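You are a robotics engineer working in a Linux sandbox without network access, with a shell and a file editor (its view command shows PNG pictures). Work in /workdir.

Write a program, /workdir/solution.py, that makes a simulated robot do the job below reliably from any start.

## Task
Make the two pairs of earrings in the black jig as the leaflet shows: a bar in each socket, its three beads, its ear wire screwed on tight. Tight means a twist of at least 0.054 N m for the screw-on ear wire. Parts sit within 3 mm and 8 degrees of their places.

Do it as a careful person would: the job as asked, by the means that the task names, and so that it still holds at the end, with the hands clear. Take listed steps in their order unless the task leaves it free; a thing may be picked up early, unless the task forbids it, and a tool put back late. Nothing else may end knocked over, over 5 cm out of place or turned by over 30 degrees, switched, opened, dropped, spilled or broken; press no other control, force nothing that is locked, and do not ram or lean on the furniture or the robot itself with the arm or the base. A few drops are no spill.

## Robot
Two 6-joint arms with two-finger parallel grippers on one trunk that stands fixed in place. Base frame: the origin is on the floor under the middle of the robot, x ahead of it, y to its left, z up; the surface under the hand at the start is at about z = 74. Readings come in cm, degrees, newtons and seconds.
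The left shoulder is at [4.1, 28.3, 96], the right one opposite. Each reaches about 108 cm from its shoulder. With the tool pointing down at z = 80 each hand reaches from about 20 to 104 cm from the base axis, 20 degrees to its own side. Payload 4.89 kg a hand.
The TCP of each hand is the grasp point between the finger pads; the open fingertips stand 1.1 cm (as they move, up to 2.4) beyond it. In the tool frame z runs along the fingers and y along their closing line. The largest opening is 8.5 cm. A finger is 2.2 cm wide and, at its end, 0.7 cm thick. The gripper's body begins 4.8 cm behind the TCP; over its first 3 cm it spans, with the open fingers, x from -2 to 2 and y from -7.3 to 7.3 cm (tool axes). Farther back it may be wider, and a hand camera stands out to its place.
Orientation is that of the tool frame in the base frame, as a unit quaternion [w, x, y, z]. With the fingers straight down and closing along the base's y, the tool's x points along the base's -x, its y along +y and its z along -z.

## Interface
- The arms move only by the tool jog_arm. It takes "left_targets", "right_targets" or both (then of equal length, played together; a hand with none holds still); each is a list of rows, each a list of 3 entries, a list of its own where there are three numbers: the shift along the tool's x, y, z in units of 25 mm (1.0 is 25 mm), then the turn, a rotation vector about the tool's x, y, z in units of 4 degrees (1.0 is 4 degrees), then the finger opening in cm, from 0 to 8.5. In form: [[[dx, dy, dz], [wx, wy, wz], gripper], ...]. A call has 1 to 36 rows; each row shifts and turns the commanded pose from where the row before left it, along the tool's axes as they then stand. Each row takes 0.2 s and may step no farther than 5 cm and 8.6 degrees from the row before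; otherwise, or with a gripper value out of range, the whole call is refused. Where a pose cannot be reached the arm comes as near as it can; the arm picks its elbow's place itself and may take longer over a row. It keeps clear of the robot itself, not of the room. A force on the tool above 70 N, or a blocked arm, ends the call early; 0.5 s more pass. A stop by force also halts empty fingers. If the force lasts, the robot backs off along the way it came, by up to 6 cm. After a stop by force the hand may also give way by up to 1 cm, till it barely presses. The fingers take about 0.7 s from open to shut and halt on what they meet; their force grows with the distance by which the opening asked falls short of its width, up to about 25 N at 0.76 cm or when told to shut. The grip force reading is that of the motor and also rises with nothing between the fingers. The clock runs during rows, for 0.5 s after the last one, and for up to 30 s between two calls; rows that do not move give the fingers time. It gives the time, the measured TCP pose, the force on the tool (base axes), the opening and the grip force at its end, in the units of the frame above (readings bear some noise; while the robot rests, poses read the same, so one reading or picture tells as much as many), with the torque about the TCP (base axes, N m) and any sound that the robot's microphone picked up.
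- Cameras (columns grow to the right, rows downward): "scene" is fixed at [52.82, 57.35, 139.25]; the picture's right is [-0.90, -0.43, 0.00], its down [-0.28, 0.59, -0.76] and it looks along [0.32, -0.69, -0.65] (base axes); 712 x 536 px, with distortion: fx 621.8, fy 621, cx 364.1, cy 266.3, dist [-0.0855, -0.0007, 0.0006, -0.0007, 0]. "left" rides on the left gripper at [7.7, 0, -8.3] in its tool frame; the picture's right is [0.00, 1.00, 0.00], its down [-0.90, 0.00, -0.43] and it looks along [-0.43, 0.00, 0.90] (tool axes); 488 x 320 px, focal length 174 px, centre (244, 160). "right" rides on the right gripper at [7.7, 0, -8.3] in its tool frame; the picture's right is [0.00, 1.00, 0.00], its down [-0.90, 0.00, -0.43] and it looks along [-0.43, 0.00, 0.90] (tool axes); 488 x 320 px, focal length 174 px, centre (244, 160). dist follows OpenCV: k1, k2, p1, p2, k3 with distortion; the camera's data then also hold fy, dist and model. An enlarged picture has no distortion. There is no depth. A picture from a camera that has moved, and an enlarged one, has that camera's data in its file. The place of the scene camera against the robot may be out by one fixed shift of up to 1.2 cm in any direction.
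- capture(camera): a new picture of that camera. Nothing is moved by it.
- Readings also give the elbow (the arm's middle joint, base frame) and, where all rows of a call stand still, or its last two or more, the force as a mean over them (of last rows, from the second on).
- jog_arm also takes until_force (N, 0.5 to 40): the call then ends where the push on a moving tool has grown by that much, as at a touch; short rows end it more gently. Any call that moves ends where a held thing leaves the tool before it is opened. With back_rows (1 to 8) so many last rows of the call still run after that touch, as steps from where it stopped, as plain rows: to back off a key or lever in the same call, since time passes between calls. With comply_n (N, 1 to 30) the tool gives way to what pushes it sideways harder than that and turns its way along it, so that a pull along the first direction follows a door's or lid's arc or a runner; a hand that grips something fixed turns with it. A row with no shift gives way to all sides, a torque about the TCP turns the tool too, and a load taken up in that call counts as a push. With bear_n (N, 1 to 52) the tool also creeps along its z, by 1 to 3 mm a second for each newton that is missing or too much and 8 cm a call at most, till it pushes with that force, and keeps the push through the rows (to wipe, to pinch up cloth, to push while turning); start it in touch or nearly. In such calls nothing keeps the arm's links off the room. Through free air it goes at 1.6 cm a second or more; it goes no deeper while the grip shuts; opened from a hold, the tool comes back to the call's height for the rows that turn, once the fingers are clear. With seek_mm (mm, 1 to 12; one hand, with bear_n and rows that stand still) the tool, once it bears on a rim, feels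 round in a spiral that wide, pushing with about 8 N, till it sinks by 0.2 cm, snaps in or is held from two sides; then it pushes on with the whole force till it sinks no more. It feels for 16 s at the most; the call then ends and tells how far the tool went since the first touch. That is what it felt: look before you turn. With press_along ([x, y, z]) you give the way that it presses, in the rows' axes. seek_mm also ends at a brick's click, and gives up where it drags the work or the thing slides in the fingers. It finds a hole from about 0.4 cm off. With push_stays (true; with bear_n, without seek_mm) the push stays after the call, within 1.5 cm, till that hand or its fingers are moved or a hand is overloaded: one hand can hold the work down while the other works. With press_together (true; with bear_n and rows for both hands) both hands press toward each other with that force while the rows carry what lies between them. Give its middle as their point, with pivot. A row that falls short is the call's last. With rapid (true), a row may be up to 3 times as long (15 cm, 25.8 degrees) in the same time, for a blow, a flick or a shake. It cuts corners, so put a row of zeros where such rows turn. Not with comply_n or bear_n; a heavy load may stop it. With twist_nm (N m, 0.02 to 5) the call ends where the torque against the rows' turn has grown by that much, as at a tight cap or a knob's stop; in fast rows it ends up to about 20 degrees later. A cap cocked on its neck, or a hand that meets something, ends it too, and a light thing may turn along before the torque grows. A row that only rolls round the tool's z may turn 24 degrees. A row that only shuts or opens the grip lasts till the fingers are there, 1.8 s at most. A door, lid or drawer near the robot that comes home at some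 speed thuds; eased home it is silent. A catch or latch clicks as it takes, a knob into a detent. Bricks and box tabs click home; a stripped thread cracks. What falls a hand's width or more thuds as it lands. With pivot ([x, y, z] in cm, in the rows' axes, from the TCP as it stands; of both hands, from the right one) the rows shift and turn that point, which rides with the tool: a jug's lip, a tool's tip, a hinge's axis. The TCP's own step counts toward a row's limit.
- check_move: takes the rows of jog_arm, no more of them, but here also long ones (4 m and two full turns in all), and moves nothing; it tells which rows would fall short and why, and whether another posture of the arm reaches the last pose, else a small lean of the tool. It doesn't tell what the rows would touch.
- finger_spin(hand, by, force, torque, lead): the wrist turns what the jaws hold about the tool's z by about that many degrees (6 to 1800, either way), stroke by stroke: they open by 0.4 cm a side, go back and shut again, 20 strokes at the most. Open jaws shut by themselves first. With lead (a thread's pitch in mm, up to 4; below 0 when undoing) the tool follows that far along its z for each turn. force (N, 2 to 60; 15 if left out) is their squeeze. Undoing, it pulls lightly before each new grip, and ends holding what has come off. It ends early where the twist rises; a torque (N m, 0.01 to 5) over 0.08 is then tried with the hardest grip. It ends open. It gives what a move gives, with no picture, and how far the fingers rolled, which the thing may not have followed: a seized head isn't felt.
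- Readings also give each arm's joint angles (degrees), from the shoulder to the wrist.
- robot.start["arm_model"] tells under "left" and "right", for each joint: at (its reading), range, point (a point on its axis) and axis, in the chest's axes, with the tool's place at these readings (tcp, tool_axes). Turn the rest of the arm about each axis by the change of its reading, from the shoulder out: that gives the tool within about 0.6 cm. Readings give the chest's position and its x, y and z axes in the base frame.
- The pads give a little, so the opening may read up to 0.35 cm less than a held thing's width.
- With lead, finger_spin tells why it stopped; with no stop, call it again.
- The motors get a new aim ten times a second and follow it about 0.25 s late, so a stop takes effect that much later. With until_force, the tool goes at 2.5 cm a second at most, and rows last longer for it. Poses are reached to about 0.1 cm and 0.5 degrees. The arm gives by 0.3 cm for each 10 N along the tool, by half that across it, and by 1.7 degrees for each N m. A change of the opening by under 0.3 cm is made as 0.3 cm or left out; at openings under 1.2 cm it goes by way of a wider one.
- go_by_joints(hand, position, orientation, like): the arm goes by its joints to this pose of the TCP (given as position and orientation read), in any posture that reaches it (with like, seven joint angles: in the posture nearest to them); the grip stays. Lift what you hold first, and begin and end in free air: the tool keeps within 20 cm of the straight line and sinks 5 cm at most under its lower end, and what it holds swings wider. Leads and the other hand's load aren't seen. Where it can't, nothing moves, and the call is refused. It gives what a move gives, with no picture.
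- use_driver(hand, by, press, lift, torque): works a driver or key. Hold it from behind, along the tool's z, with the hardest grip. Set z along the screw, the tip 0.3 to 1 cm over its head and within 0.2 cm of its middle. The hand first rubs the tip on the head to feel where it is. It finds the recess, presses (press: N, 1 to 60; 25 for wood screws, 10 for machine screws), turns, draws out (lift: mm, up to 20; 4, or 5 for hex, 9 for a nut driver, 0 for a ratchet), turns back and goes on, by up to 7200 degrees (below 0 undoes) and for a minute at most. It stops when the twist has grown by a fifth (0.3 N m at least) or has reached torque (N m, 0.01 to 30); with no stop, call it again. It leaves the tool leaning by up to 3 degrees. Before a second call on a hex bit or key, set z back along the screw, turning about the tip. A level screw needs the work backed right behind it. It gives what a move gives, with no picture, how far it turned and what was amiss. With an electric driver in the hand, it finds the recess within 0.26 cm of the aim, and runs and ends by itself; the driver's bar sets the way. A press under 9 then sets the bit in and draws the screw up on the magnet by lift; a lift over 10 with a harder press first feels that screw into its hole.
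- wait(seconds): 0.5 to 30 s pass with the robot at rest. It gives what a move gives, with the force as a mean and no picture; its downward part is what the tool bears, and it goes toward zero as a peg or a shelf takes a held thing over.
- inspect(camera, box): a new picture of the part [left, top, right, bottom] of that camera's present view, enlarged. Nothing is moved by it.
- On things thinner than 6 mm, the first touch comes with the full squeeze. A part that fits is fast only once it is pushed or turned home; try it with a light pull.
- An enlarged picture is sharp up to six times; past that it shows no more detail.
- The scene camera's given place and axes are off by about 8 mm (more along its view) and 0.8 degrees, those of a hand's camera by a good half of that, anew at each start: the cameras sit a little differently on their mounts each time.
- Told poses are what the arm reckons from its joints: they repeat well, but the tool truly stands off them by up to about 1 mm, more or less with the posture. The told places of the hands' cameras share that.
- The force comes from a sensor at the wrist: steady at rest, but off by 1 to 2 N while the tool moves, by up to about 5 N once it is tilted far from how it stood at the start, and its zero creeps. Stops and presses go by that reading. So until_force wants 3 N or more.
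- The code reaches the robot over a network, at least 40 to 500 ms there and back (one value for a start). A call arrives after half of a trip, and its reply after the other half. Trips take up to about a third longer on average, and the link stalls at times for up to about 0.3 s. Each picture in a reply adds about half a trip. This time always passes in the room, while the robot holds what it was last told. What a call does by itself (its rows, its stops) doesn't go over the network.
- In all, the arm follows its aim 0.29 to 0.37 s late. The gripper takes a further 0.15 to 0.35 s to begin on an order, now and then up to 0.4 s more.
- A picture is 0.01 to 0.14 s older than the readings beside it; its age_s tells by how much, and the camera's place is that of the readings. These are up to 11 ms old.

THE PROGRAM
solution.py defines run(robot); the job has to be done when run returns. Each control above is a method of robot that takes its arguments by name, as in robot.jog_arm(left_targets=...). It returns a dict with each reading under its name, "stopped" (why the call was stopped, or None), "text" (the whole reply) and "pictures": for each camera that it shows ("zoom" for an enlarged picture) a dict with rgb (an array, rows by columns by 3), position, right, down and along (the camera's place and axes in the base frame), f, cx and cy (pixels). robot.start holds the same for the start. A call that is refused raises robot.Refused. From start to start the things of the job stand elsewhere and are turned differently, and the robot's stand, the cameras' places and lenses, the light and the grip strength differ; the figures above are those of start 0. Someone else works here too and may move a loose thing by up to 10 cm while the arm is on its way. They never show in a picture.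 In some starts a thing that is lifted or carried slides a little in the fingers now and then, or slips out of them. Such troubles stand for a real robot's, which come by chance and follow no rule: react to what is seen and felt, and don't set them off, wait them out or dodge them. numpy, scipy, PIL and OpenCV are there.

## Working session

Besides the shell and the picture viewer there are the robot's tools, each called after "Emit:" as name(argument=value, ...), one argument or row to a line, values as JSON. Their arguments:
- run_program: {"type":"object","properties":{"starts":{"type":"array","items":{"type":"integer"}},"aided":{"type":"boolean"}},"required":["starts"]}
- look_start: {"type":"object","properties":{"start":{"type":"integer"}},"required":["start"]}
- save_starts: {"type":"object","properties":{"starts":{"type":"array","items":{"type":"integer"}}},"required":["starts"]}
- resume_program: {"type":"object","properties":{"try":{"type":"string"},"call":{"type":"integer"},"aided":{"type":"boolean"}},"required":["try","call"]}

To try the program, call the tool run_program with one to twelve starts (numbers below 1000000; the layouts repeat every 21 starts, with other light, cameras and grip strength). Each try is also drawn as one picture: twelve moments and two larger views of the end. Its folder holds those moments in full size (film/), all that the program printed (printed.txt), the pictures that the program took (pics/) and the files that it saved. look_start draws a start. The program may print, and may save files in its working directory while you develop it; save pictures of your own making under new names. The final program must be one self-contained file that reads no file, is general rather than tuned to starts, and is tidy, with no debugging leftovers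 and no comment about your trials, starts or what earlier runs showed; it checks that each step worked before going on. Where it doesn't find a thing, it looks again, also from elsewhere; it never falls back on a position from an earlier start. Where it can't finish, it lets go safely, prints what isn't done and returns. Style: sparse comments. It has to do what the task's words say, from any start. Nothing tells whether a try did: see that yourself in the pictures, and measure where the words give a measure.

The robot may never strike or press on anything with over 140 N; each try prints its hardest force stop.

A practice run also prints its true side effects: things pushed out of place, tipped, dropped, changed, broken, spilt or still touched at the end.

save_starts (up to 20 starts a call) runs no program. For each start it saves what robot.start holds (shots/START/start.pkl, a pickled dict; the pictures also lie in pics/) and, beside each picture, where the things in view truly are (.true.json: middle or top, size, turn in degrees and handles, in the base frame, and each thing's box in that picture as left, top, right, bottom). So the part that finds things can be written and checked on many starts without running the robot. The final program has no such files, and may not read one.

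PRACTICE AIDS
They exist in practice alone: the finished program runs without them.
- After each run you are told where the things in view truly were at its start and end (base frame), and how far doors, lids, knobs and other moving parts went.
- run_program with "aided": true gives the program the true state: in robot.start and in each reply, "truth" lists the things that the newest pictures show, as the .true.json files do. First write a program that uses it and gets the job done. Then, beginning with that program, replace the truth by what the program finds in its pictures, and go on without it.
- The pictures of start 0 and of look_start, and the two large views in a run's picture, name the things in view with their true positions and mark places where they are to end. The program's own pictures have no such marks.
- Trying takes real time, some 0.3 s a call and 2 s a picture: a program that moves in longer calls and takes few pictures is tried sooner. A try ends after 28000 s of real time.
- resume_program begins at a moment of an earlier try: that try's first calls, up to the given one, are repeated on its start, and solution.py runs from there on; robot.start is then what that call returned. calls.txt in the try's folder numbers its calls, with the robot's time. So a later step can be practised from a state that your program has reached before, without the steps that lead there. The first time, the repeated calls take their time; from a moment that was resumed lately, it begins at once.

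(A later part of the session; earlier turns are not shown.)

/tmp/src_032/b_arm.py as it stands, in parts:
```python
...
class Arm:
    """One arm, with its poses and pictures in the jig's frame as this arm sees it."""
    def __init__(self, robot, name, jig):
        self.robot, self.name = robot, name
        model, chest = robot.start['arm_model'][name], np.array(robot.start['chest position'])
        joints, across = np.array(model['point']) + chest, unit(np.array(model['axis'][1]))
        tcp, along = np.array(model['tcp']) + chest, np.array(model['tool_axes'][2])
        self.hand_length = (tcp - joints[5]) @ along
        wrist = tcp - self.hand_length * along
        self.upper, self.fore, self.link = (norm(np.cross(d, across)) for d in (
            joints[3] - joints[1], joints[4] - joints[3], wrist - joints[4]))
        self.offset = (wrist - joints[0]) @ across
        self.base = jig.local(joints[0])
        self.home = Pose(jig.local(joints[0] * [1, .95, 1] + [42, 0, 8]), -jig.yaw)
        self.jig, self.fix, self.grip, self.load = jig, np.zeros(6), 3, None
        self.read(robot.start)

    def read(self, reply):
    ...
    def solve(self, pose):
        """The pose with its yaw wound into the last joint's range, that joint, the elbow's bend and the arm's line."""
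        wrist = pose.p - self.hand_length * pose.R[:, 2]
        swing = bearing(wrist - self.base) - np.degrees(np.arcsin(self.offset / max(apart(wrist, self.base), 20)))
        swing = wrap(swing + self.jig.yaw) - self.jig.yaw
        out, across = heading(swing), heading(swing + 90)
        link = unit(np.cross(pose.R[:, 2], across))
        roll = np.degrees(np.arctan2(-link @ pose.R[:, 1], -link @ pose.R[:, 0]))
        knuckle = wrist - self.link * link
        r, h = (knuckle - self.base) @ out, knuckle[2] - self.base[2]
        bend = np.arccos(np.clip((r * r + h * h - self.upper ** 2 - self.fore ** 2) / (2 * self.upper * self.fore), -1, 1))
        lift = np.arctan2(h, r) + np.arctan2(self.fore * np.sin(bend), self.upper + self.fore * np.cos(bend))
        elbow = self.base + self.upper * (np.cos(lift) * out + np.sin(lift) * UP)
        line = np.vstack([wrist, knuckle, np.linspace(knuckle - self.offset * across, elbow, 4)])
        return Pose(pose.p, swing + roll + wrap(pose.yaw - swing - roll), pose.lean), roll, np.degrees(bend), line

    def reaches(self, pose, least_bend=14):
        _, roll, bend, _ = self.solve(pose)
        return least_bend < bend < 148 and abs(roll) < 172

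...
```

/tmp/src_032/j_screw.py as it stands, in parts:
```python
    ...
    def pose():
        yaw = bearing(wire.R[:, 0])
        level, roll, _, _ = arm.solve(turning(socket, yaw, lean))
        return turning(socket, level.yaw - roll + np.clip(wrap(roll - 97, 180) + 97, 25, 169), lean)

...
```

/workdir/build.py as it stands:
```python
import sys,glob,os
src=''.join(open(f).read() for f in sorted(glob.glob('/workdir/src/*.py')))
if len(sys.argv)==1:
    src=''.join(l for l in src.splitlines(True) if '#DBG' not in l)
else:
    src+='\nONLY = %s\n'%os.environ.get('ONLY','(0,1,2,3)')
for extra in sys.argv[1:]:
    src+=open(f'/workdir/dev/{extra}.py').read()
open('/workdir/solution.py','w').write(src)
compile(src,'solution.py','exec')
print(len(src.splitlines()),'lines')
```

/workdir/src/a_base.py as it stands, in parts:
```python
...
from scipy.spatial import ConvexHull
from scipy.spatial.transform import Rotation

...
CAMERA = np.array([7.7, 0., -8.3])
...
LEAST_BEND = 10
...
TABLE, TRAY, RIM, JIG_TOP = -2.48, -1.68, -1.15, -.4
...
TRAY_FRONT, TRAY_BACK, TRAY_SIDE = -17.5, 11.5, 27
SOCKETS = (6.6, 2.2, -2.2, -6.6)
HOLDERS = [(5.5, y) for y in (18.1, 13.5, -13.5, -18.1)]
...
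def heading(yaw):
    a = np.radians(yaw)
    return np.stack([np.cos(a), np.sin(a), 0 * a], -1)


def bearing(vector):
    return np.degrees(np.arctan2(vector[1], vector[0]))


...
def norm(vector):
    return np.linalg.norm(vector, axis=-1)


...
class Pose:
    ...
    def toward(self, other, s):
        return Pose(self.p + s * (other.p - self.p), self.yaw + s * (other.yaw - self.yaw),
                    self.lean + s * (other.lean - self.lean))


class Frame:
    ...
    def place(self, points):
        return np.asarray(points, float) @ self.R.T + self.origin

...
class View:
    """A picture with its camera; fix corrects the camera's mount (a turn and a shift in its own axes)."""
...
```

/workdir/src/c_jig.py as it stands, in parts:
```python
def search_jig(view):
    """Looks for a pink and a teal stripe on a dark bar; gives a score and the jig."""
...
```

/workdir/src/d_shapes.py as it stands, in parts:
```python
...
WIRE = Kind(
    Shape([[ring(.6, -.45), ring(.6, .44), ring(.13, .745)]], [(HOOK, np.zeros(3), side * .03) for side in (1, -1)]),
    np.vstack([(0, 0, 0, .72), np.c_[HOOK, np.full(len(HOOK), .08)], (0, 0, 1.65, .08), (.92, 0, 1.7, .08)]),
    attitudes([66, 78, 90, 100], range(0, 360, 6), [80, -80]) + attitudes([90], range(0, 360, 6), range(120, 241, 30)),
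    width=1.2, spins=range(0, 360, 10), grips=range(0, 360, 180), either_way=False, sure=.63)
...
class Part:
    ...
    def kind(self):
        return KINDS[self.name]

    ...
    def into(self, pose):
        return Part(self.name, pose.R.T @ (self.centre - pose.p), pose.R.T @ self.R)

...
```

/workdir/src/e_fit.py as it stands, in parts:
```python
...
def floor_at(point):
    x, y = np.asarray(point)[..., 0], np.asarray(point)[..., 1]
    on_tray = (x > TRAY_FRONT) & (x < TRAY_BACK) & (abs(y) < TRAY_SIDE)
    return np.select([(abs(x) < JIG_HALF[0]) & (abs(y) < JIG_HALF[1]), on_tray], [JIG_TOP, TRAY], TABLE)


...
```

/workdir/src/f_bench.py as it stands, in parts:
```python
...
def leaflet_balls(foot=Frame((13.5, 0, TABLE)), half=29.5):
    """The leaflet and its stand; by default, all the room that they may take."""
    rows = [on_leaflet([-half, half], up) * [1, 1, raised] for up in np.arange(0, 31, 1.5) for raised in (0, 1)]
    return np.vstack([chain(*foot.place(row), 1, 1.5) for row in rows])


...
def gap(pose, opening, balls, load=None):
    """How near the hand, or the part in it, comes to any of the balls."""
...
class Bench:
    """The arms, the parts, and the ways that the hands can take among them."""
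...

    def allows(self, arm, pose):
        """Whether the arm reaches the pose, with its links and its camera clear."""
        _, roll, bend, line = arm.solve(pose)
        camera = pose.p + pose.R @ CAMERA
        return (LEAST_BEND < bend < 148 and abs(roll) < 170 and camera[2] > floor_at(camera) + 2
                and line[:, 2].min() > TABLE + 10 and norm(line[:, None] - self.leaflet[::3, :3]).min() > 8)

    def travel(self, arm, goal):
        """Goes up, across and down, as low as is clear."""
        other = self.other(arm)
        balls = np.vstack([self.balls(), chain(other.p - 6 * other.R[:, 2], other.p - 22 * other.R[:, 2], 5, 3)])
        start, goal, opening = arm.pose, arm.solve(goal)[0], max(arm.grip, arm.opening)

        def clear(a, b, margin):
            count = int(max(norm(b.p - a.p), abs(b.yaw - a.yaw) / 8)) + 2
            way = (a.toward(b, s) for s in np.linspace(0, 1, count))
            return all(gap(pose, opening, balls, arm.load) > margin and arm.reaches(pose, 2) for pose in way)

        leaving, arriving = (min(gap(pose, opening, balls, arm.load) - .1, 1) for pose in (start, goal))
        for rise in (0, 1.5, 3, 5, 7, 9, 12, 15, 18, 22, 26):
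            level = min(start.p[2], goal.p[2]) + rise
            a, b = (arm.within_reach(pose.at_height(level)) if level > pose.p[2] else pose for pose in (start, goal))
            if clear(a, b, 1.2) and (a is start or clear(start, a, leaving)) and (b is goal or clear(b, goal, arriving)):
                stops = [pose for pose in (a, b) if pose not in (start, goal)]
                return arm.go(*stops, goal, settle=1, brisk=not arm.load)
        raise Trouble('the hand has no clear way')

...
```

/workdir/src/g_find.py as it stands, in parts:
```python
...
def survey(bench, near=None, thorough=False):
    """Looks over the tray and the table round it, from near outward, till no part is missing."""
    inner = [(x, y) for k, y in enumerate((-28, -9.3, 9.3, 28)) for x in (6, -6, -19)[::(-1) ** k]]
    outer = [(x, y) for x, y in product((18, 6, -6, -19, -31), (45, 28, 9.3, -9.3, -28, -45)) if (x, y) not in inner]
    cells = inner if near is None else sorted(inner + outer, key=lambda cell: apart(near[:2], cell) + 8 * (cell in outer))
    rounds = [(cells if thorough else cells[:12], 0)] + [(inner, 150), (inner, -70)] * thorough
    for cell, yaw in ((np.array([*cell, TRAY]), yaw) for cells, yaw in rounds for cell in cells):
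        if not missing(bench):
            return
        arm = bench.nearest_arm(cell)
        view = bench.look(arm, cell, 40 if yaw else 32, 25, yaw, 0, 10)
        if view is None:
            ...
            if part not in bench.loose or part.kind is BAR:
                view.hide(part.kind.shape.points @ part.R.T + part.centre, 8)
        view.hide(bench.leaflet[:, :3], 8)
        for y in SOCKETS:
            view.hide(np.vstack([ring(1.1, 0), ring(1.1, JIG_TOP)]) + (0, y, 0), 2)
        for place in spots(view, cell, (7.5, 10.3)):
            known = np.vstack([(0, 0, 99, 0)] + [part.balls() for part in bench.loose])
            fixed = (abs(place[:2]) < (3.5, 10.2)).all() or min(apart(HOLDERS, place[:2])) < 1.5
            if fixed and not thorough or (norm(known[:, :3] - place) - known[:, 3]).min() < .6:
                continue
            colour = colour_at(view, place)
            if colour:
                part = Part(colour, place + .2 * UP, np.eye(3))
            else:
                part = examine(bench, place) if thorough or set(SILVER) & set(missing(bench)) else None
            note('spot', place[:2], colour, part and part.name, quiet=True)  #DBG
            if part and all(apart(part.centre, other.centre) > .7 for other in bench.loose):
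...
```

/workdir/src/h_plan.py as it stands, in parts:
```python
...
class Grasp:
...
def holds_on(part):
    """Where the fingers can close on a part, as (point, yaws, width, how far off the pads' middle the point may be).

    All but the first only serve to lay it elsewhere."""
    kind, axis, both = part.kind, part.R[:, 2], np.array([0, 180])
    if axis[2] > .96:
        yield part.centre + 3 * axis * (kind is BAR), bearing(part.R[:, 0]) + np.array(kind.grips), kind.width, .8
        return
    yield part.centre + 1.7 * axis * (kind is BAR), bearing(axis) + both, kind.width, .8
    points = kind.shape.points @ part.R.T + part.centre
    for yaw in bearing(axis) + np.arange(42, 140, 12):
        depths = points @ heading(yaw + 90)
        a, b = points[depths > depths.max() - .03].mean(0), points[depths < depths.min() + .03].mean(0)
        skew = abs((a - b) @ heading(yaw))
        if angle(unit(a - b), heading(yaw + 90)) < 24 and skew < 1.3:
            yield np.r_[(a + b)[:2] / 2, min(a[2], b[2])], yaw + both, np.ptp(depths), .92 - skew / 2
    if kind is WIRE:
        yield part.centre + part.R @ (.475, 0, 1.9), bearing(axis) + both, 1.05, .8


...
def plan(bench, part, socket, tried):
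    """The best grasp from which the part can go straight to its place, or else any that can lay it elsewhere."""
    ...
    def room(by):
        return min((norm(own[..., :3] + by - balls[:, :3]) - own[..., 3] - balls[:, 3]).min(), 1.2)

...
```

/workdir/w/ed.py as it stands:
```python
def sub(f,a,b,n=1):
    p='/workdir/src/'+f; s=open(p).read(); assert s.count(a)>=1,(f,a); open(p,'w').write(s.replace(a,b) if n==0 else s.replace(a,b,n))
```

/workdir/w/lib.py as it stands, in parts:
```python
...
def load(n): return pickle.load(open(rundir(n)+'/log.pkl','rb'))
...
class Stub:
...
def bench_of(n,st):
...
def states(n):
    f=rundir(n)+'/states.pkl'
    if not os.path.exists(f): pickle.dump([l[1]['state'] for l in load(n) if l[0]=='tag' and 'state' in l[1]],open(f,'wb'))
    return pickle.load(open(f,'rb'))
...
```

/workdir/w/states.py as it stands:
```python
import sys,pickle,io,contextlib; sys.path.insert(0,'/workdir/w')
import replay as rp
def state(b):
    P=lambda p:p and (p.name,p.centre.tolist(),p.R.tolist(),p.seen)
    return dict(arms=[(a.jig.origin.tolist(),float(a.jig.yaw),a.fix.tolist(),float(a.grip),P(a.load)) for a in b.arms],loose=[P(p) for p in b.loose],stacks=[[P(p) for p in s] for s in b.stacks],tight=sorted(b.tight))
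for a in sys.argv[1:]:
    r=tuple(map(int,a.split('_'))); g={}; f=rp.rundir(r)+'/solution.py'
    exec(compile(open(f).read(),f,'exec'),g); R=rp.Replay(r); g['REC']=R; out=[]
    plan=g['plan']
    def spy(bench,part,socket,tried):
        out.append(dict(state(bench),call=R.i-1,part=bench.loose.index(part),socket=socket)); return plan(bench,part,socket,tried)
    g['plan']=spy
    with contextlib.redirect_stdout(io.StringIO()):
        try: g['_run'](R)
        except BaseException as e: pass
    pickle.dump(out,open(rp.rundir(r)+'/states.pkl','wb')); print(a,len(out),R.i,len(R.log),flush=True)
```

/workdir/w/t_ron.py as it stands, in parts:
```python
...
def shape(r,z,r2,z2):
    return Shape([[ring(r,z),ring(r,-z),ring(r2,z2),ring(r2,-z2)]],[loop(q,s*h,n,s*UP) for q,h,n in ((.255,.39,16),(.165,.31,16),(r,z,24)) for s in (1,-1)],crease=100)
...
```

```bash
cd /workdir; cat > /tmp/e.py <<'E'
exec(open('/workdir/w/ed.py').read())
sub('a_base.py','''SOCKETS = (''','''TABLE_FRONT, BACK_WALL, SIDE_WALL = -24, 57.5, -66
SOCKETS = (''')
sub('b_arm.py','[1, .95, 1]','[1, .85, 1]')
sub('b_arm.py','''        line = np.vstack([wrist, knuckle, np.linspace(knuckle - self.offset * across, elbow, 4)])
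''','''        bends = wrist, knuckle, knuckle - self.offset * across, elbow
        line = np.vstack([np.linspace(a, b, count) for a, b, count in zip(bends, bends[1:], (2, 3, 7))])
''')
sub('f_bench.py','''    def allows(self, arm, pose):
        """Whether the arm reaches the pose, with its links and its camera clear."""
        _, roll, bend, line = arm.solve(pose)
        camera = pose.p + pose.R @ CAMERA
        return (LEAST_BEND < bend < 148 and abs(roll) < 170 and camera[2] > floor_at(camera) + 2
                and line[:, 2].min() > TABLE + 10 and norm(line[:, None] - self.leaflet[::3, :3]).min() > 8)
''','''    def elbow_room(self, line):
        """The room between an arm's links and the table, the walls and the leaflet."""
        x, y, z = line.T
        return min(z.min() - TABLE - 1, BACK_WALL - x.max(), y.min() - SIDE_WALL, cdist(line, self.leaflet[:, :3]).min()) - 7

    def allows(self, arm, pose):
        """Whether the arm reaches the pose, with its links and its camera clear."""
        _, roll, bend, line = arm.solve(pose)
        camera = pose.p + pose.R @ CAMERA
        return LEAST_BEND < bend < 148 and abs(roll) < 170 and camera[2] > floor_at(camera) + 2 and self.elbow_room(line) > 2
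''')
sub('a_base.py','from scipy.spatial.transform','from scipy.spatial.distance import cdist\nfrom scipy.spatial.transform')
sub('f_bench.py','''        def clear(a, b, margin):''','''        def room(pose):
            return min(gap(pose, opening, balls, arm.load), self.elbow_room(arm.solve(pose)[3]))

        def clear(a, b, margin):''')
sub('f_bench.py','all(gap(pose, opening, balls, arm.load) > margin and','all(room(pose) > margin and')
sub('f_bench.py','(min(gap(pose, opening, balls, arm.load) - .1, 1) for pose','(min(room(pose) - .1, 1) for pose')
sub('g_find.py','product((18, 6, -6, -19, -31), (45, 28, 9.3, -9.3, -28, -45))','product((18, 6, -6, -19), (42, 28, 9.3, -9.3, -28, -42))')
sub('g_find.py','''            if fixed and not thorough or (norm''','''            if place[0] < TABLE_FRONT or fixed and not thorough or (norm''')
E
python3 /tmp/e.py; cat > /tmp/s.py <<'E'
exec(open('/workdir/w/lib.py').read())
n=(34,12); L=load(n); i=-1; arms={}; B=Bench([]); lf=leaflet_balls(Frame((15.4,1.2,TABLE),5.6),21); out=[]
for name,kw,d in L:
    if name=='tag':
        if 'origin' in kw: arms[d[1]]=Arm(Stub(L[0][2]),d[1],Frame(kw['origin'],kw['yaw']))
        continue
    i+=1
    if name=='jog_arm':
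        nm='left' if 'left_targets' in kw else 'right'
        if nm not in arms: continue
        a=arms[nm]; b=a.pose; a.read(d)
        ds=[cdist(a.solve(b.toward(a.pose,s))[3],lf[:,:3]).min() for s in np.linspace(0,1,9)]
        if min(ds)<9: print(i,nm,'leant' in d['text'],np.array(ds))
E
python3 /tmp/s.py | head -20; cat w/t_plan.py
```

```text
97 left False [13.49 11.71 10.2   9.11  8.62  8.85  9.57 10.28 11.02]
99 left True [11.02  9.75  8.47  7.28  7.02  7.89  9.55 11.65 13.95]
662 left False [16.99 16.23 15.51 14.65 13.76 12.74 11.62 10.19  8.49]
664 left False [ 8.49 11.01 12.92 14.48 15.93 17.28 18.5  19.68 20.82]
716 left False [16.98 16.21 15.47 14.61 13.73 12.79 11.71 10.52  8.99]
718 left False [ 8.99 11.3  12.99 14.52 15.92 17.18 18.4  19.57 20.71]
776 left True [10.59  9.43  8.25  7.21  7.12  8.1   9.8  11.89 14.16]
850 left False [31.15 28.8  25.23 22.29 19.6  17.18 14.05 11.51  8.04]
852 left False [ 8.04 11.48 13.99 17.1  19.49 22.16 25.1  28.67 31.03]
exec(open('/workdir/w/lib.py').read())
for s in map(int,sys.argv[1:]):
    n=(32,s); st=states(n)[-1]; b=bench_of(n,st); k=st['socket']
    for p in b.loose:
        t=time.time(); g=plan(b,p,k,[])
        print(s,'*' if p is b.loose[st['part']] else ' ',p.name,p.centre,'axis',p.R[:,2],'hook',p.R[:,0],'->',g and (g.arm.name,round(g.cost,1),round(g.pose.lean@heading(g.pose.yaw)),p.into(g.pose).centre,round(g.width,2),round(g.opening,2),bool(g.seat)),round(time.time()-t,1))
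```

```bash
cd /workdir; cat > /tmp/e.py <<'E'
exec(open('/workdir/w/ed.py').read())
sub('f_bench.py','''        def room(pose):
            return min(gap(pose, opening, balls, arm.load), self.elbow_room(arm.solve(pose)[3]))

        def clear(a, b, margin):''','''        def clear(a, b, margin):''')
sub('f_bench.py','''all(room(pose) > margin and arm.reaches(pose, 2) for pose in way)''','''all(gap(pose, opening, balls, arm.load) > margin and arm.reaches(pose, 2)
                       and self.elbow_room(arm, pose) > elbow_margin for pose in way)''')
sub('f_bench.py','(min(room(pose) - .1, 1) for pose in (start, goal))','''(min(gap(pose, opening, balls, arm.load) - .1, 1) for pose in (start, goal))
        elbow_margin = min(self.elbow_room(arm, start), self.elbow_room(arm, goal), 2) - .8''')
sub('f_bench.py','def elbow_room(self, line):','def elbow_room(self, arm, pose):')
sub('f_bench.py','''        x, y, z = line.T
''','''        line = arm.solve(pose)[3]
        x, y, z = line.T
''')
sub('f_bench.py','''        _, roll, bend, line = arm.solve(pose)
        camera = pose.p + pose.R @ CAMERA
        return LEAST_BEND < bend < 148 and abs(roll) < 170 and camera[2] > floor_at(camera) + 2 and self.elbow_room(line) > 2
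''','''        camera = pose.p + pose.R @ CAMERA
        return arm.reaches(pose, LEAST_BEND, 170) and camera[2] > floor_at(camera) + 2 and self.elbow_room(arm, pose) > 2
''')
sub('b_arm.py','''    def reaches(self, pose, least_bend=14):
        _, roll, bend, _ = self.solve(pose)
        return least_bend < bend < 148 and abs(roll) < 172''','''    def reaches(self, pose, least_bend=14, most_roll=172):
        _, roll, bend, _ = self.solve(pose)
        return least_bend < bend < 148 and abs(roll) < most_roll''')
E
python3 /tmp/e.py; cat > /tmp/s.py <<'E'
exec(open('/workdir/w/lib.py').read())
for s in range(21):
    st=pickle.load(open(f'/workdir/shots/{s}/start.pkl','rb')); _,J=search_jig(View(st['pictures']['scene']))
    B=Bench([Arm(Stub(st),n,J) for n in('left','right')]); print(s,[(round(B.elbow_room(a,a.pose),1),round(B.elbow_room(a,a.home),1)) for a in B.arms],end='; ')
E
python3 /tmp/s.py | sed 's/np.float64//g'; cat w/t_rand.py; (python3 w/states.py 34_15 > /dev/null &  python3 w/states.py 34_16; wait); cat > /tmp/s.py <<'E'
exec(open('/workdir/w/lib.py').read())
for n in ((34,15),(34,16)):
    st=states(n)[-3]; b=bench_of(n,st); p=b.loose[st['part']]; tried=[]
    for k in range(7):
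        t=time.time(); g=plan(b,p,st['socket'],tried)
        print(n,p.name,p.centre,g and (g.arm.name,round(g.cost,1),round(g.pose.yaw),round(g.pose.lean@heading(g.pose.yaw)),p.into(g.pose).centre,round(g.width,2),round(g.opening,2),bool(g.seat)),round(time.time()-t,1))
        if not g: break
        tried.append(g.pose)
E
python3 /tmp/s.py | sed 's/np.float64//g'
```

```text
0 [((45.6), (46.2)), ((13.1), (13.8))]; 1 [((50.5), (46.2)), ((19.3), (12.8))]; 2 [((48.1), (46.2)), ((17.4), (11.5))]; 3 [((51.5), (46.2)), ((21.2), (16.6))]; 4 [((46.3), (46.2)), ((14.5), (8.0))]; 5 [((42.5), (46.2)), ((27.0), (23.1))]; 6 [((50.3), (46.2)), ((16.7), (11.6))]; 7 [((41.1), (46.2)), ((16.5), (10.8))]; 8 [((43.4), (46.3)), ((17.3), (12.3))]; 9 [((43.9), (46.2)), ((15.5), (10.3))]; 10 [((42.4), (46.2)), ((23.9), (21.3))]; 11 [((43.7), (46.2)), ((21.1), (17.3))]; 12 [((8.6), (3.6)), ((44.7), (46.2))]; 13 [((48.3), (46.2)), ((14.9), (10.3))]; 14 [((45.7), (46.2)), ((18.1), (12.8))]; 15 [((49.0), (46.2)), ((19.6), (13.3))]; 16 [((49.0), (46.2)), ((16.9), (12.8))]; 17 [((42.8), (46.2)), ((16.7), (11.6))]; 18 [((43.9), (46.2)), ((21.8), (17.8))]; 19 [((45.7), (46.2)), ((27.0), (22.1))]; 20 [((44.2), (46.2)), ((18.8), (13.1))]; # random lying/standing parts near obstacles: how often is there no grasp?
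exec(open('/workdir/w/lib.py').read())
rng=np.random.default_rng(int(sys.argv[2])); name=sys.argv[1]; kind=KINDS[name]; res=[]
B=[bench_of((32,s),states((32,s))[-1]) for s in (1,3,11,12,19)]
step=[i for i,(n,_) in enumerate(STEPS) if name in n][0]
for b in B: b.loose=[]; b.stacks=[s[:step] for s in b.stacks]
while len(res)<int(sys.argv[3]):
    b=B[len(res)%len(B)]
    if name=='wire': R=turn([0,0,rng.uniform(0,360)])@turn([0,90,0])@turn([0,0,rng.choice([75,-75])])
    elif name=='rondelle': R=turn([0,0,rng.uniform(0,360)])@turn([0,rng.choice([0,0,90]),0])
    else: R=turn([0,0,rng.uniform(0,360)])@turn([0,rng.choice([0,25,57,90]),0])
    c=np.array([rng.uniform(-21,10),rng.uniform(-30,30),0]); c[2]=floor_at(c)+kind.shape.height(R)
    if floor_at(c)==JIG_TOP: continue
    p=Part(name,c,R); pts=kind.shape.points@R.T+c
    d=(apart(pts[::4,None],b.fixed[:,:3])-b.fixed[:,3]).min()
    if not 0<d<.4 or len(set(floor_at(pts)))>1: continue
    b.loose=[p]; g=plan(b,p,1,[]); res.append(0 if g is None else 1 if g.seat is None else 2)
    if g is None:
        try: a,q,w=dragging(b,p); d=(a.name,round(q.yaw),q.lean,p.into(q).centre,w)
        except LookupError: d=None
        print(len(res)%len(B),c,R[:,2],R[:,0],d)
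print(name,np.bincount(res))
34_16 19 369 369
(34, 15) wire [ 6.86 27.88 -1.87] None 2.1
(34, 16) rondelle [ 10.03 -27.99  -2.09] ('right', (3.5), -89, 0, array([0.5 , 0.  , 2.18]), 1.2, 2.5, True) 1.0
(34, 16) rondelle [ 10.03 -27.99  -2.09] ('right', (5.5), -89, 0, array([0.5 , 0.  , 2.18]), 1.2, 2.5, True) 1.0
(34, 16) rondelle [ 10.03 -27.99  -2.09] None 1.1
```

```bash
cd /workdir; cat > /tmp/e.py <<'E'
exec(open('/workdir/w/ed.py').read())
sub('h_plan.py','''    points = kind.shape.points @ part.R.T + part.centre
    for yaw in bearing(axis) + np.arange(42, 140, 12):
''','''    whole = kind.shape.points @ part.R.T + part.centre
    pieces = [whole, whole[norm(whole - part.centre) < .8]] if kind is WIRE else [whole]
    for points, yaw in product(pieces, bearing(axis) + np.arange(18, 170, 12)):
''')
E
python3 /tmp/e.py; python3 /tmp/s.py | sed 's/np.float64//g'; sed -i 's/(apart(pts\[::4,None\],b.fixed\[:,:3\])-b.fixed\[:,3\])/(apart(pts[::4,None],b.fixed[:,:3])-b.fixed[:,3]+.05)/' w/t_rand.py; (timeout 500 python3 w/t_rand.py wire 0 100 | cut -c1-150 | tail -12 & timeout 500 python3 w/t_rand.py rondelle 0 100 | tail -1; timeout 200 python3 w/t_rand.py pink 0 100 | tail -1; wait)
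```

```text
(34, 15) wire [ 6.86 27.88 -1.87] ('left', (3.2), 88, 0, array([ 0.86, -0.01,  1.87]), (1.46), (2.76), False) 3.7
(34, 15) wire [ 6.86 27.88 -1.87] ('left', (5.2), 88, 0, array([ 0.86, -0.01,  1.87]), (1.46), (2.76), False) 3.7
(34, 15) wire [ 6.86 27.88 -1.87] None 3.7
(34, 16) rondelle [ 10.03 -27.99  -2.09] ('right', (3.5), -89, 0, array([0.5 , 0.  , 2.18]), 1.2, 2.5, True) 0.9
(34, 16) rondelle [ 10.03 -27.99  -2.09] ('right', (5.5), -89, 0, array([0.5 , 0.  , 2.18]), 1.2, 2.5, True) 1.0
(34, 16) rondelle [ 10.03 -27.99  -2.09] None 0.9
rondelle [ 4 18 78]
4 [ -1.06 -28.01  -1.88] [-0.95 -0.31  0.  ] [-0.3   0.92 -0.26] None
wire [ 1 48 51]
```

```bash
cd /workdir; python3 build.py wrap; rm -rf /tmp/src_038; cp -r src /tmp/src_038
```

```text
1551 lines
```

Emit:
run_program(
  starts=[0,20,3,12,13,15,16,22,23,26,27,31],
  aided=true,
)

```text
start 0: the program ran to its end; ended at 1427 s after 770 calls; force stops 0; side effects: none; picture: runs/038_start0/film.png
truly, at the start (base frame, cm): earring bar middle [89.7, 13.3, 77.6], turned -90.0 degrees; chunky pink bicone middle [71.5, -14.4, 75.6], turned -132.0 degrees; silver rondelle middle [68.8, 4.6, 75.2], turned 131.0 degrees; chunky pink bicone middle [67.9, 8.2, 75.6], turned -91.0 degrees; earring bar middle [89.7, 17.9, 77.6], turned -90.0 degrees; chunky pink bicone middle [71.1, 22.3, 75.6], turned -90.0 degrees; silver rondelle middle [71.1, -9.6, 75.2], turned -53.0 degrees; chunky pink bicone middle [77.5, 25.6, 75.6], turned 67.0 degrees; earring bar middle [89.7, -13.7, 77.6], turned -90.0 degrees; chunky purple bicone middle [76.1, -18.1, 75.6], turned -170.0 degrees; silver rondelle middle [68.5, -3.5, 75.2], turned -107.0 degrees; chunky teal bicone middle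 [78.8, -18.6, 75.6], turned -8.0 degrees; earring bar middle [89.7, -18.3, 77.6], turned -90.0 degrees; chunky purple bicone middle [74.8, -24.0, 75.6], turned 104.0 degrees; silver rondelle middle [77.0, -11.0, 75.2], turned 98.0 degrees; chunky teal bicone middle [78.5, -25.9, 75.6], turned 82.0 degrees
truly, at the end (base frame, cm): earring bar middle [84.2, 2.0, 78.8], turned -94.0 degrees; chunky pink bicone middle [84.2, 2.0, 80.3], turned -131.0 degrees; silver rondelle middle [84.2, 6.4, 79.1], turned 147.0 degrees; chunky pink bicone middle [84.3, 6.4, 80.3], turned -69.0 degrees; earring bar middle [84.2, 6.4, 78.8], turned -91.0 degrees; chunky pink bicone middle [84.3, 6.4, 77.9], turned -105.0 degrees; silver rondelle middle [84.2, -6.9, 79.1], turned 30.0 degrees; chunky pink bicone middle [84.2, 2.0, 77.9], turned -17.0 degrees; earring bar middle [84.2, -2.4, 78.8], turned -90.0 degrees; chunky purple bicone middle [84.3, -2.4, 77.9], turned -105.0 degrees; silver rondelle middle [84.2, 2.0, 79.1], turned -84.0 degrees; chunky teal bicone middle [84.3, -2.4, 80.3], turned 7.0 degrees; earring bar middle [84.2, -6.8, 78.8], turned -95.0 degrees; chunky purple bicone middle [84.2, -6.9, 77.9], turned 162.0 degrees; silver rondelle middle [84.2, -2.4, 79.1], turned 94.0 degrees; chunky teal bicone middle [84.2, -6.8, 80.3], turned 92.0 degrees
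18 cal left [84.09 -0.17 76.5 ] -0.1 [ 0.26  0.07  0.08  0.06 -0.02 -0.4 ] 1.0
35 cal right [84.22 -0.22 76.53] 0.12 [ 0.01  0.11  0.03 -0.11 -0.25 -1.18] 1.0
37 leaflet [16.6  -4.   -2.48] 4.200000000000003 0.92
92 survey missing [] t 113.8
126 push bar True 0.26 [ 0.02 -0.06] [0.6 0.  0.1]
168 push bar True 0.32 [0.01 0.03] [0.2 0.5 0.6]
173 push bar True 0.29 [0.05 0.02] [-0.6  0.1 -0.4]
195 LAY DOWN pink 0
289 LAY DOWN rondelle 0
514 tight 13 183 0.25 1.23 t 840.9
533 push wire True 0.34 [-0.06  0.02] [-1.3  1.2  2.2]
600 tight 14 9 0.18 1.23 t 1034.4
682 tight 14 12 0.26 1.23 t 1226.6
762 tight 13 190 0.15 1.2 t 1413.9
calls 771 real 3441 cpu 68

start 20: the program ran to its end; ended at 1488 s after 799 calls; force stops 0; side effects: none; picture: runs/038_start20/film.png
truly, at the start (base frame, cm): earring bar middle [89.7, 13.3, 77.6], turned -90.0 degrees; chunky pink bicone middle [71.9, -4.6, 75.6], turned 167.0 degrees; silver rondelle middle [85.5, -17.2, 75.2], turned 27.0 degrees; chunky pink bicone middle [82.8, 14.1, 75.6], turned 1.0 degrees; earring bar middle [89.7, 17.9, 77.6], turned -90.0 degrees; chunky pink bicone middle [76.2, 23.7, 75.6], turned 152.0 degrees; silver rondelle middle [65.3, 12.1, 74.4], turned 4.0 degrees; chunky pink bicone middle [79.4, 28.0, 74.8], turned -119.0 degrees; earring bar middle [89.7, -13.7, 77.6], turned -90.0 degrees; chunky purple bicone middle [63.0, -3.6, 74.7], turned -22.0 degrees; silver rondelle middle [73.7, 9.5, 75.2], turned 35.0 degrees; chunky teal bicone middle [77.0, -17.5, 75.6], turned -10.0 degrees; earring bar middle [89.7, -18.3, 77.6], turned -90.0 degrees; chunky purple bicone middle [78.4, -32.9, 74.8], turned -117.0 degrees; silver rondelle middle [66.0, 2.4, 74.4], turned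 36.0 degrees; chunky teal bicone middle [75.6, -25.3, 75.6], turned 25.0 degrees
truly, at the end (base frame, cm): chunky pink bicone middle [84.2, 1.9, 80.3], turned -173.0 degrees; silver rondelle middle [84.2, -2.4, 79.1], turned -2.0 degrees; chunky pink bicone middle [84.1, 6.4, 80.3], turned -158.0 degrees; earring bar middle [84.1, 6.4, 78.8], turned -90.0 degrees; chunky pink bicone middle [84.1, 6.4, 77.9], turned 31.0 degrees; silver rondelle middle [84.2, -6.8, 79.1], turned 21.0 degrees; chunky pink bicone middle [84.2, 1.9, 77.9], turned 117.0 degrees; earring bar middle [84.1, -2.4, 78.8], turned -90.0 degrees; chunky purple bicone middle [84.1, -2.4, 77.9], turned -151.0 degrees; silver rondelle middle [84.1, 6.4, 79.1], turned -1.0 degrees; chunky teal bicone middle [84.2, -2.4, 80.3], turned 5.0 degrees; earring bar middle [84.2, -6.8, 78.8], turned -93.0 degrees; chunky purple bicone middle [84.2, -6.7, 77.9], turned -64.0 degrees; silver rondelle middle [84.2, 1.9, 79.1], turned 22.0 degrees; chunky teal bicone middle [84.2, -6.8, 80.3], turned 138.0 degrees; screw-on ear wire middle [84.4, 6.2, 82.6], turned 134.0 degrees
18 cal left [84.11 -0.13 76.51] 0.49 [-0.71 -0.19 -0.64  0.05 -0.05  1.27] 1.0
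35 cal right [84.17 -0.21 76.5 ] -0.61 [ 0.27 -0.4   0.48 -0.47  0.37  0.42] 0.99
37 leaflet [17.8   3.6  -2.48] -8.399999999999999 0.95
96 survey missing [] t 114.5
183 LAY DOWN pink 0
214 TROUBLE pink 1 <run_path>.Trouble: the pink is not where it was None 2.81
218 not there pink [-1.27 14.31 -0.87]
361 LAY DOWN pink 0
383 push pink True 2.05 [ 0.02 -0.  ] [-0.51 -1.6   0.5 ]
452 plan wire 0 left [ 2.05 27.86 -1.88] lies 91 tilt 0 [1.13 0.01 1.98] 2.312079398519881 3.7 None t 585.7
459 LAY DOWN wire 0
478 push wire True 0.34 [-0.07  0.02] [-0.32 -1.8   0.9 ]
544 tight 13 183 0.23 1.24 t 884.4
567 push wire True 0.34 [0.02 0.02] [-1.02 -2.49 -0.1 ]
630 tight 14 18 0.18 1.24 t 1089.0
711 tight 14 180 0.19 1.24 t 1285.5
791 tight 14 17 0.16 1.24 t 1475.1
calls 800 real 3416 cpu 79

start 3: the program ran to its end; ended at 1558 s after 798 calls; force stops 0; side effects: none; picture: runs/038_start3/film.png
truly, at the start (base frame, cm): earring bar middle [89.7, 8.3, 77.6], turned -90.0 degrees; chunky pink bicone middle [65.5, 6.2, 74.8], turned -173.0 degrees; silver rondelle middle [70.4, -11.7, 75.2], turned 64.0 degrees; chunky pink bicone middle [71.4, 23.6, 74.8], turned 163.0 degrees; earring bar middle [89.7, 12.9, 77.6], turned -90.0 degrees; chunky pink bicone middle [71.2, -1.3, 75.6], turned 91.0 degrees; silver rondelle middle [78.9, 14.6, 75.2], turned -147.0 degrees; chunky pink bicone middle [69.0, 2.8, 75.6], turned 79.0 degrees; earring bar middle [89.7, -18.7, 77.6], turned -90.0 degrees; chunky purple bicone middle [65.2, -2.3, 74.8], turned -175.0 degrees; silver rondelle middle [81.9, 11.5, 75.2], turned 67.0 degrees; chunky teal bicone middle [75.8, 10.1, 75.6], turned 34.0 degrees; earring bar middle [89.7, -23.3, 77.6], turned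 -90.0 degrees; chunky purple bicone middle [79.5, -29.1, 75.6], turned -90.0 degrees; silver rondelle middle [69.0, -16.9, 75.2], turned -76.0 degrees; chunky teal bicone middle [77.7, -34.1, 74.8], turned -116.0 degrees
truly, at the end (base frame, cm): earring bar middle [84.2, -3.0, 78.8], turned -94.0 degrees; chunky pink bicone middle [84.3, -3.0, 80.3], turned -162.0 degrees; silver rondelle middle [84.2, -7.3, 79.1], turned 82.0 degrees; chunky pink bicone middle [84.2, 1.4, 77.9], turned -153.0 degrees; earring bar middle [84.2, 1.4, 78.8], turned -93.0 degrees; chunky pink bicone middle [84.3, -3.0, 77.9], turned 71.0 degrees; silver rondelle middle [84.2, 1.4, 79.1], turned -108.0 degrees; chunky pink bicone middle [84.2, 1.4, 80.3], turned 50.0 degrees; earring bar middle [84.2, -7.4, 78.8], turned -87.0 degrees; chunky purple bicone middle [84.1, -11.7, 77.9], turned -105.0 degrees; silver rondelle middle [84.3, -3.0, 79.1], turned 52.0 degrees; chunky teal bicone middle [84.2, -11.8, 80.3], turned -10.0 degrees; earring bar middle [84.2, -11.8, 78.8], turned -91.0 degrees; chunky purple bicone middle [84.2, -7.3, 77.9], turned -109.0 degrees; silver rondelle middle [84.2, -11.8, 79.1], turned -45.0 degrees; chunky teal bicone middle [84.2, -7.4, 80.3], turned 2.0 degrees
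18 cal left [84.18 -5.11 76.55] -0.06 [-0.04 -0.51  0.21 -0.25  0.33  0.44] 0.99
35 cal right [84.26 -5.16 76.48] 0.27 [ 0.55  0.15 -0.76 -0.09  0.38 -0.32] 0.98
37 leaflet [16.6  -5.2  -2.48] -5.599999999999998 0.87
92 survey missing [] t 113.5
421 TROUBLE tighten 0 n.py", line 721, in travel
    raise Trouble('the hand has no clear way')
<run_path>.Trouble: the hand has no clear way

430 leaflet [16.6  -5.2  -2.48] -5.599999999999998 0.92
484 tight 14 8 0.16 1.19 t 855.7
490 plan wire 1 right [-16.25   3.86  -1.21] lies 87 tilt 0 [ 0.91 -1.02  1.86] 4.286226136778996 3.2 None t 862.4
497 LAY DOWN wire 1
582 tight 13 177 0.15 1.22 t 1079.2
588 plan wire 2 right [-16.22 -25.04  -1.12] lies 90 tilt 0 [2.7  0.46 1.95] 1.55 6.0 None t 1081.8
595 LAY DOWN wire 2
606 not there wire [-9.6  -2.95 -1.17]
689 tight 13 165 0.19 1.22 t 1307.8
695 plan wire 3 left [-18.9   19.03  -1.96] lies 90 tilt 0 [-0.67  0.9   1.88] 4.231285180150251 1.7 None t 1314.5
702 LAY DOWN wire 3
790 tight 14 19 0.2 1.22 t 1544.3
calls 799 real 3519 cpu 88

start 12: the program ran to its end; ended at 1724 s after 789 calls; force stops 0; side effects: none; picture: runs/038_start12/film.png
truly, at the start (base frame, cm): earring bar middle [61.7, 4.7, 77.6], turned 0.0 degrees; chunky pink bicone middle [69.7, -12.9, 75.6], turned 65.0 degrees; silver rondelle middle [63.4, -14.0, 75.2], turned -1.0 degrees; chunky pink bicone middle [85.1, -8.1, 75.6], turned 102.0 degrees; earring bar middle [57.1, 4.7, 77.6], turned 0.0 degrees; chunky pink bicone middle [62.7, -9.5, 75.6], turned 71.0 degrees; silver rondelle middle [53.8, -13.2, 75.2], turned 148.0 degrees; chunky pink bicone middle [46.4, -0.7, 74.8], turned -94.0 degrees; earring bar middle [88.7, 4.7, 77.6], turned 0.0 degrees; chunky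 purple bicone middle [90.1, -17.1, 75.6], turned 81.0 degrees; silver rondelle middle [63.0, -6.1, 75.2], turned -115.0 degrees; chunky teal bicone middle [94.9, -19.7, 74.8], turned 64.0 degrees; earring bar middle [93.3, 4.7, 77.6], turned 0.0 degrees; chunky purple bicone middle [107.0, -9.3, 74.8], turned -60.0 degrees; silver rondelle middle [86.0, -15.7, 75.2], turned -142.0 degrees; chunky teal bicone middle [98.5, -11.6, 75.6], turned -57.0 degrees
truly, at the end (base frame, cm): earring bar middle [73.1, -0.8, 78.8], turned 0.0 degrees; chunky pink bicone middle [68.6, -0.7, 80.3], turned 94.0 degrees; silver rondelle middle [81.8, -0.8, 79.1], turned -3.0 degrees; chunky pink bicone middle [73.0, -0.8, 80.3], turned -176.0 degrees; earring bar middle [68.7, -0.8, 78.8], turned -3.0 degrees; chunky pink bicone middle [73.0, -0.7, 77.9], turned 26.0 degrees; silver rondelle middle [68.6, -0.7, 79.1], turned -168.0 degrees; chunky pink bicone middle [68.6, -0.7, 77.9], turned -63.0 degrees; earring bar middle [77.4, -0.8, 78.8], turned -5.0 degrees; chunky purple bicone middle [77.4, -0.8, 77.9], turned 72.0 degrees; silver rondelle middle [73.0, -0.8, 79.1], turned -68.0 degrees; chunky teal bicone middle [81.8, -0.8, 80.3], turned 4.0 degrees; earring bar middle [81.8, -0.8, 78.8], turned -5.0 degrees; chunky purple bicone middle [81.8, -0.8, 77.9], turned 26.0 degrees; silver rondelle middle [77.4, -0.8, 79.1], turned 140.0 degrees; chunky teal bicone middle [77.4, -0.8, 80.3], turned -40.0 degrees
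18 cal left [75.28 -0.89 76.54] 90.11 [-0.23 -0.19 -0.12 -0.4   0.08 -0.23] 1.0
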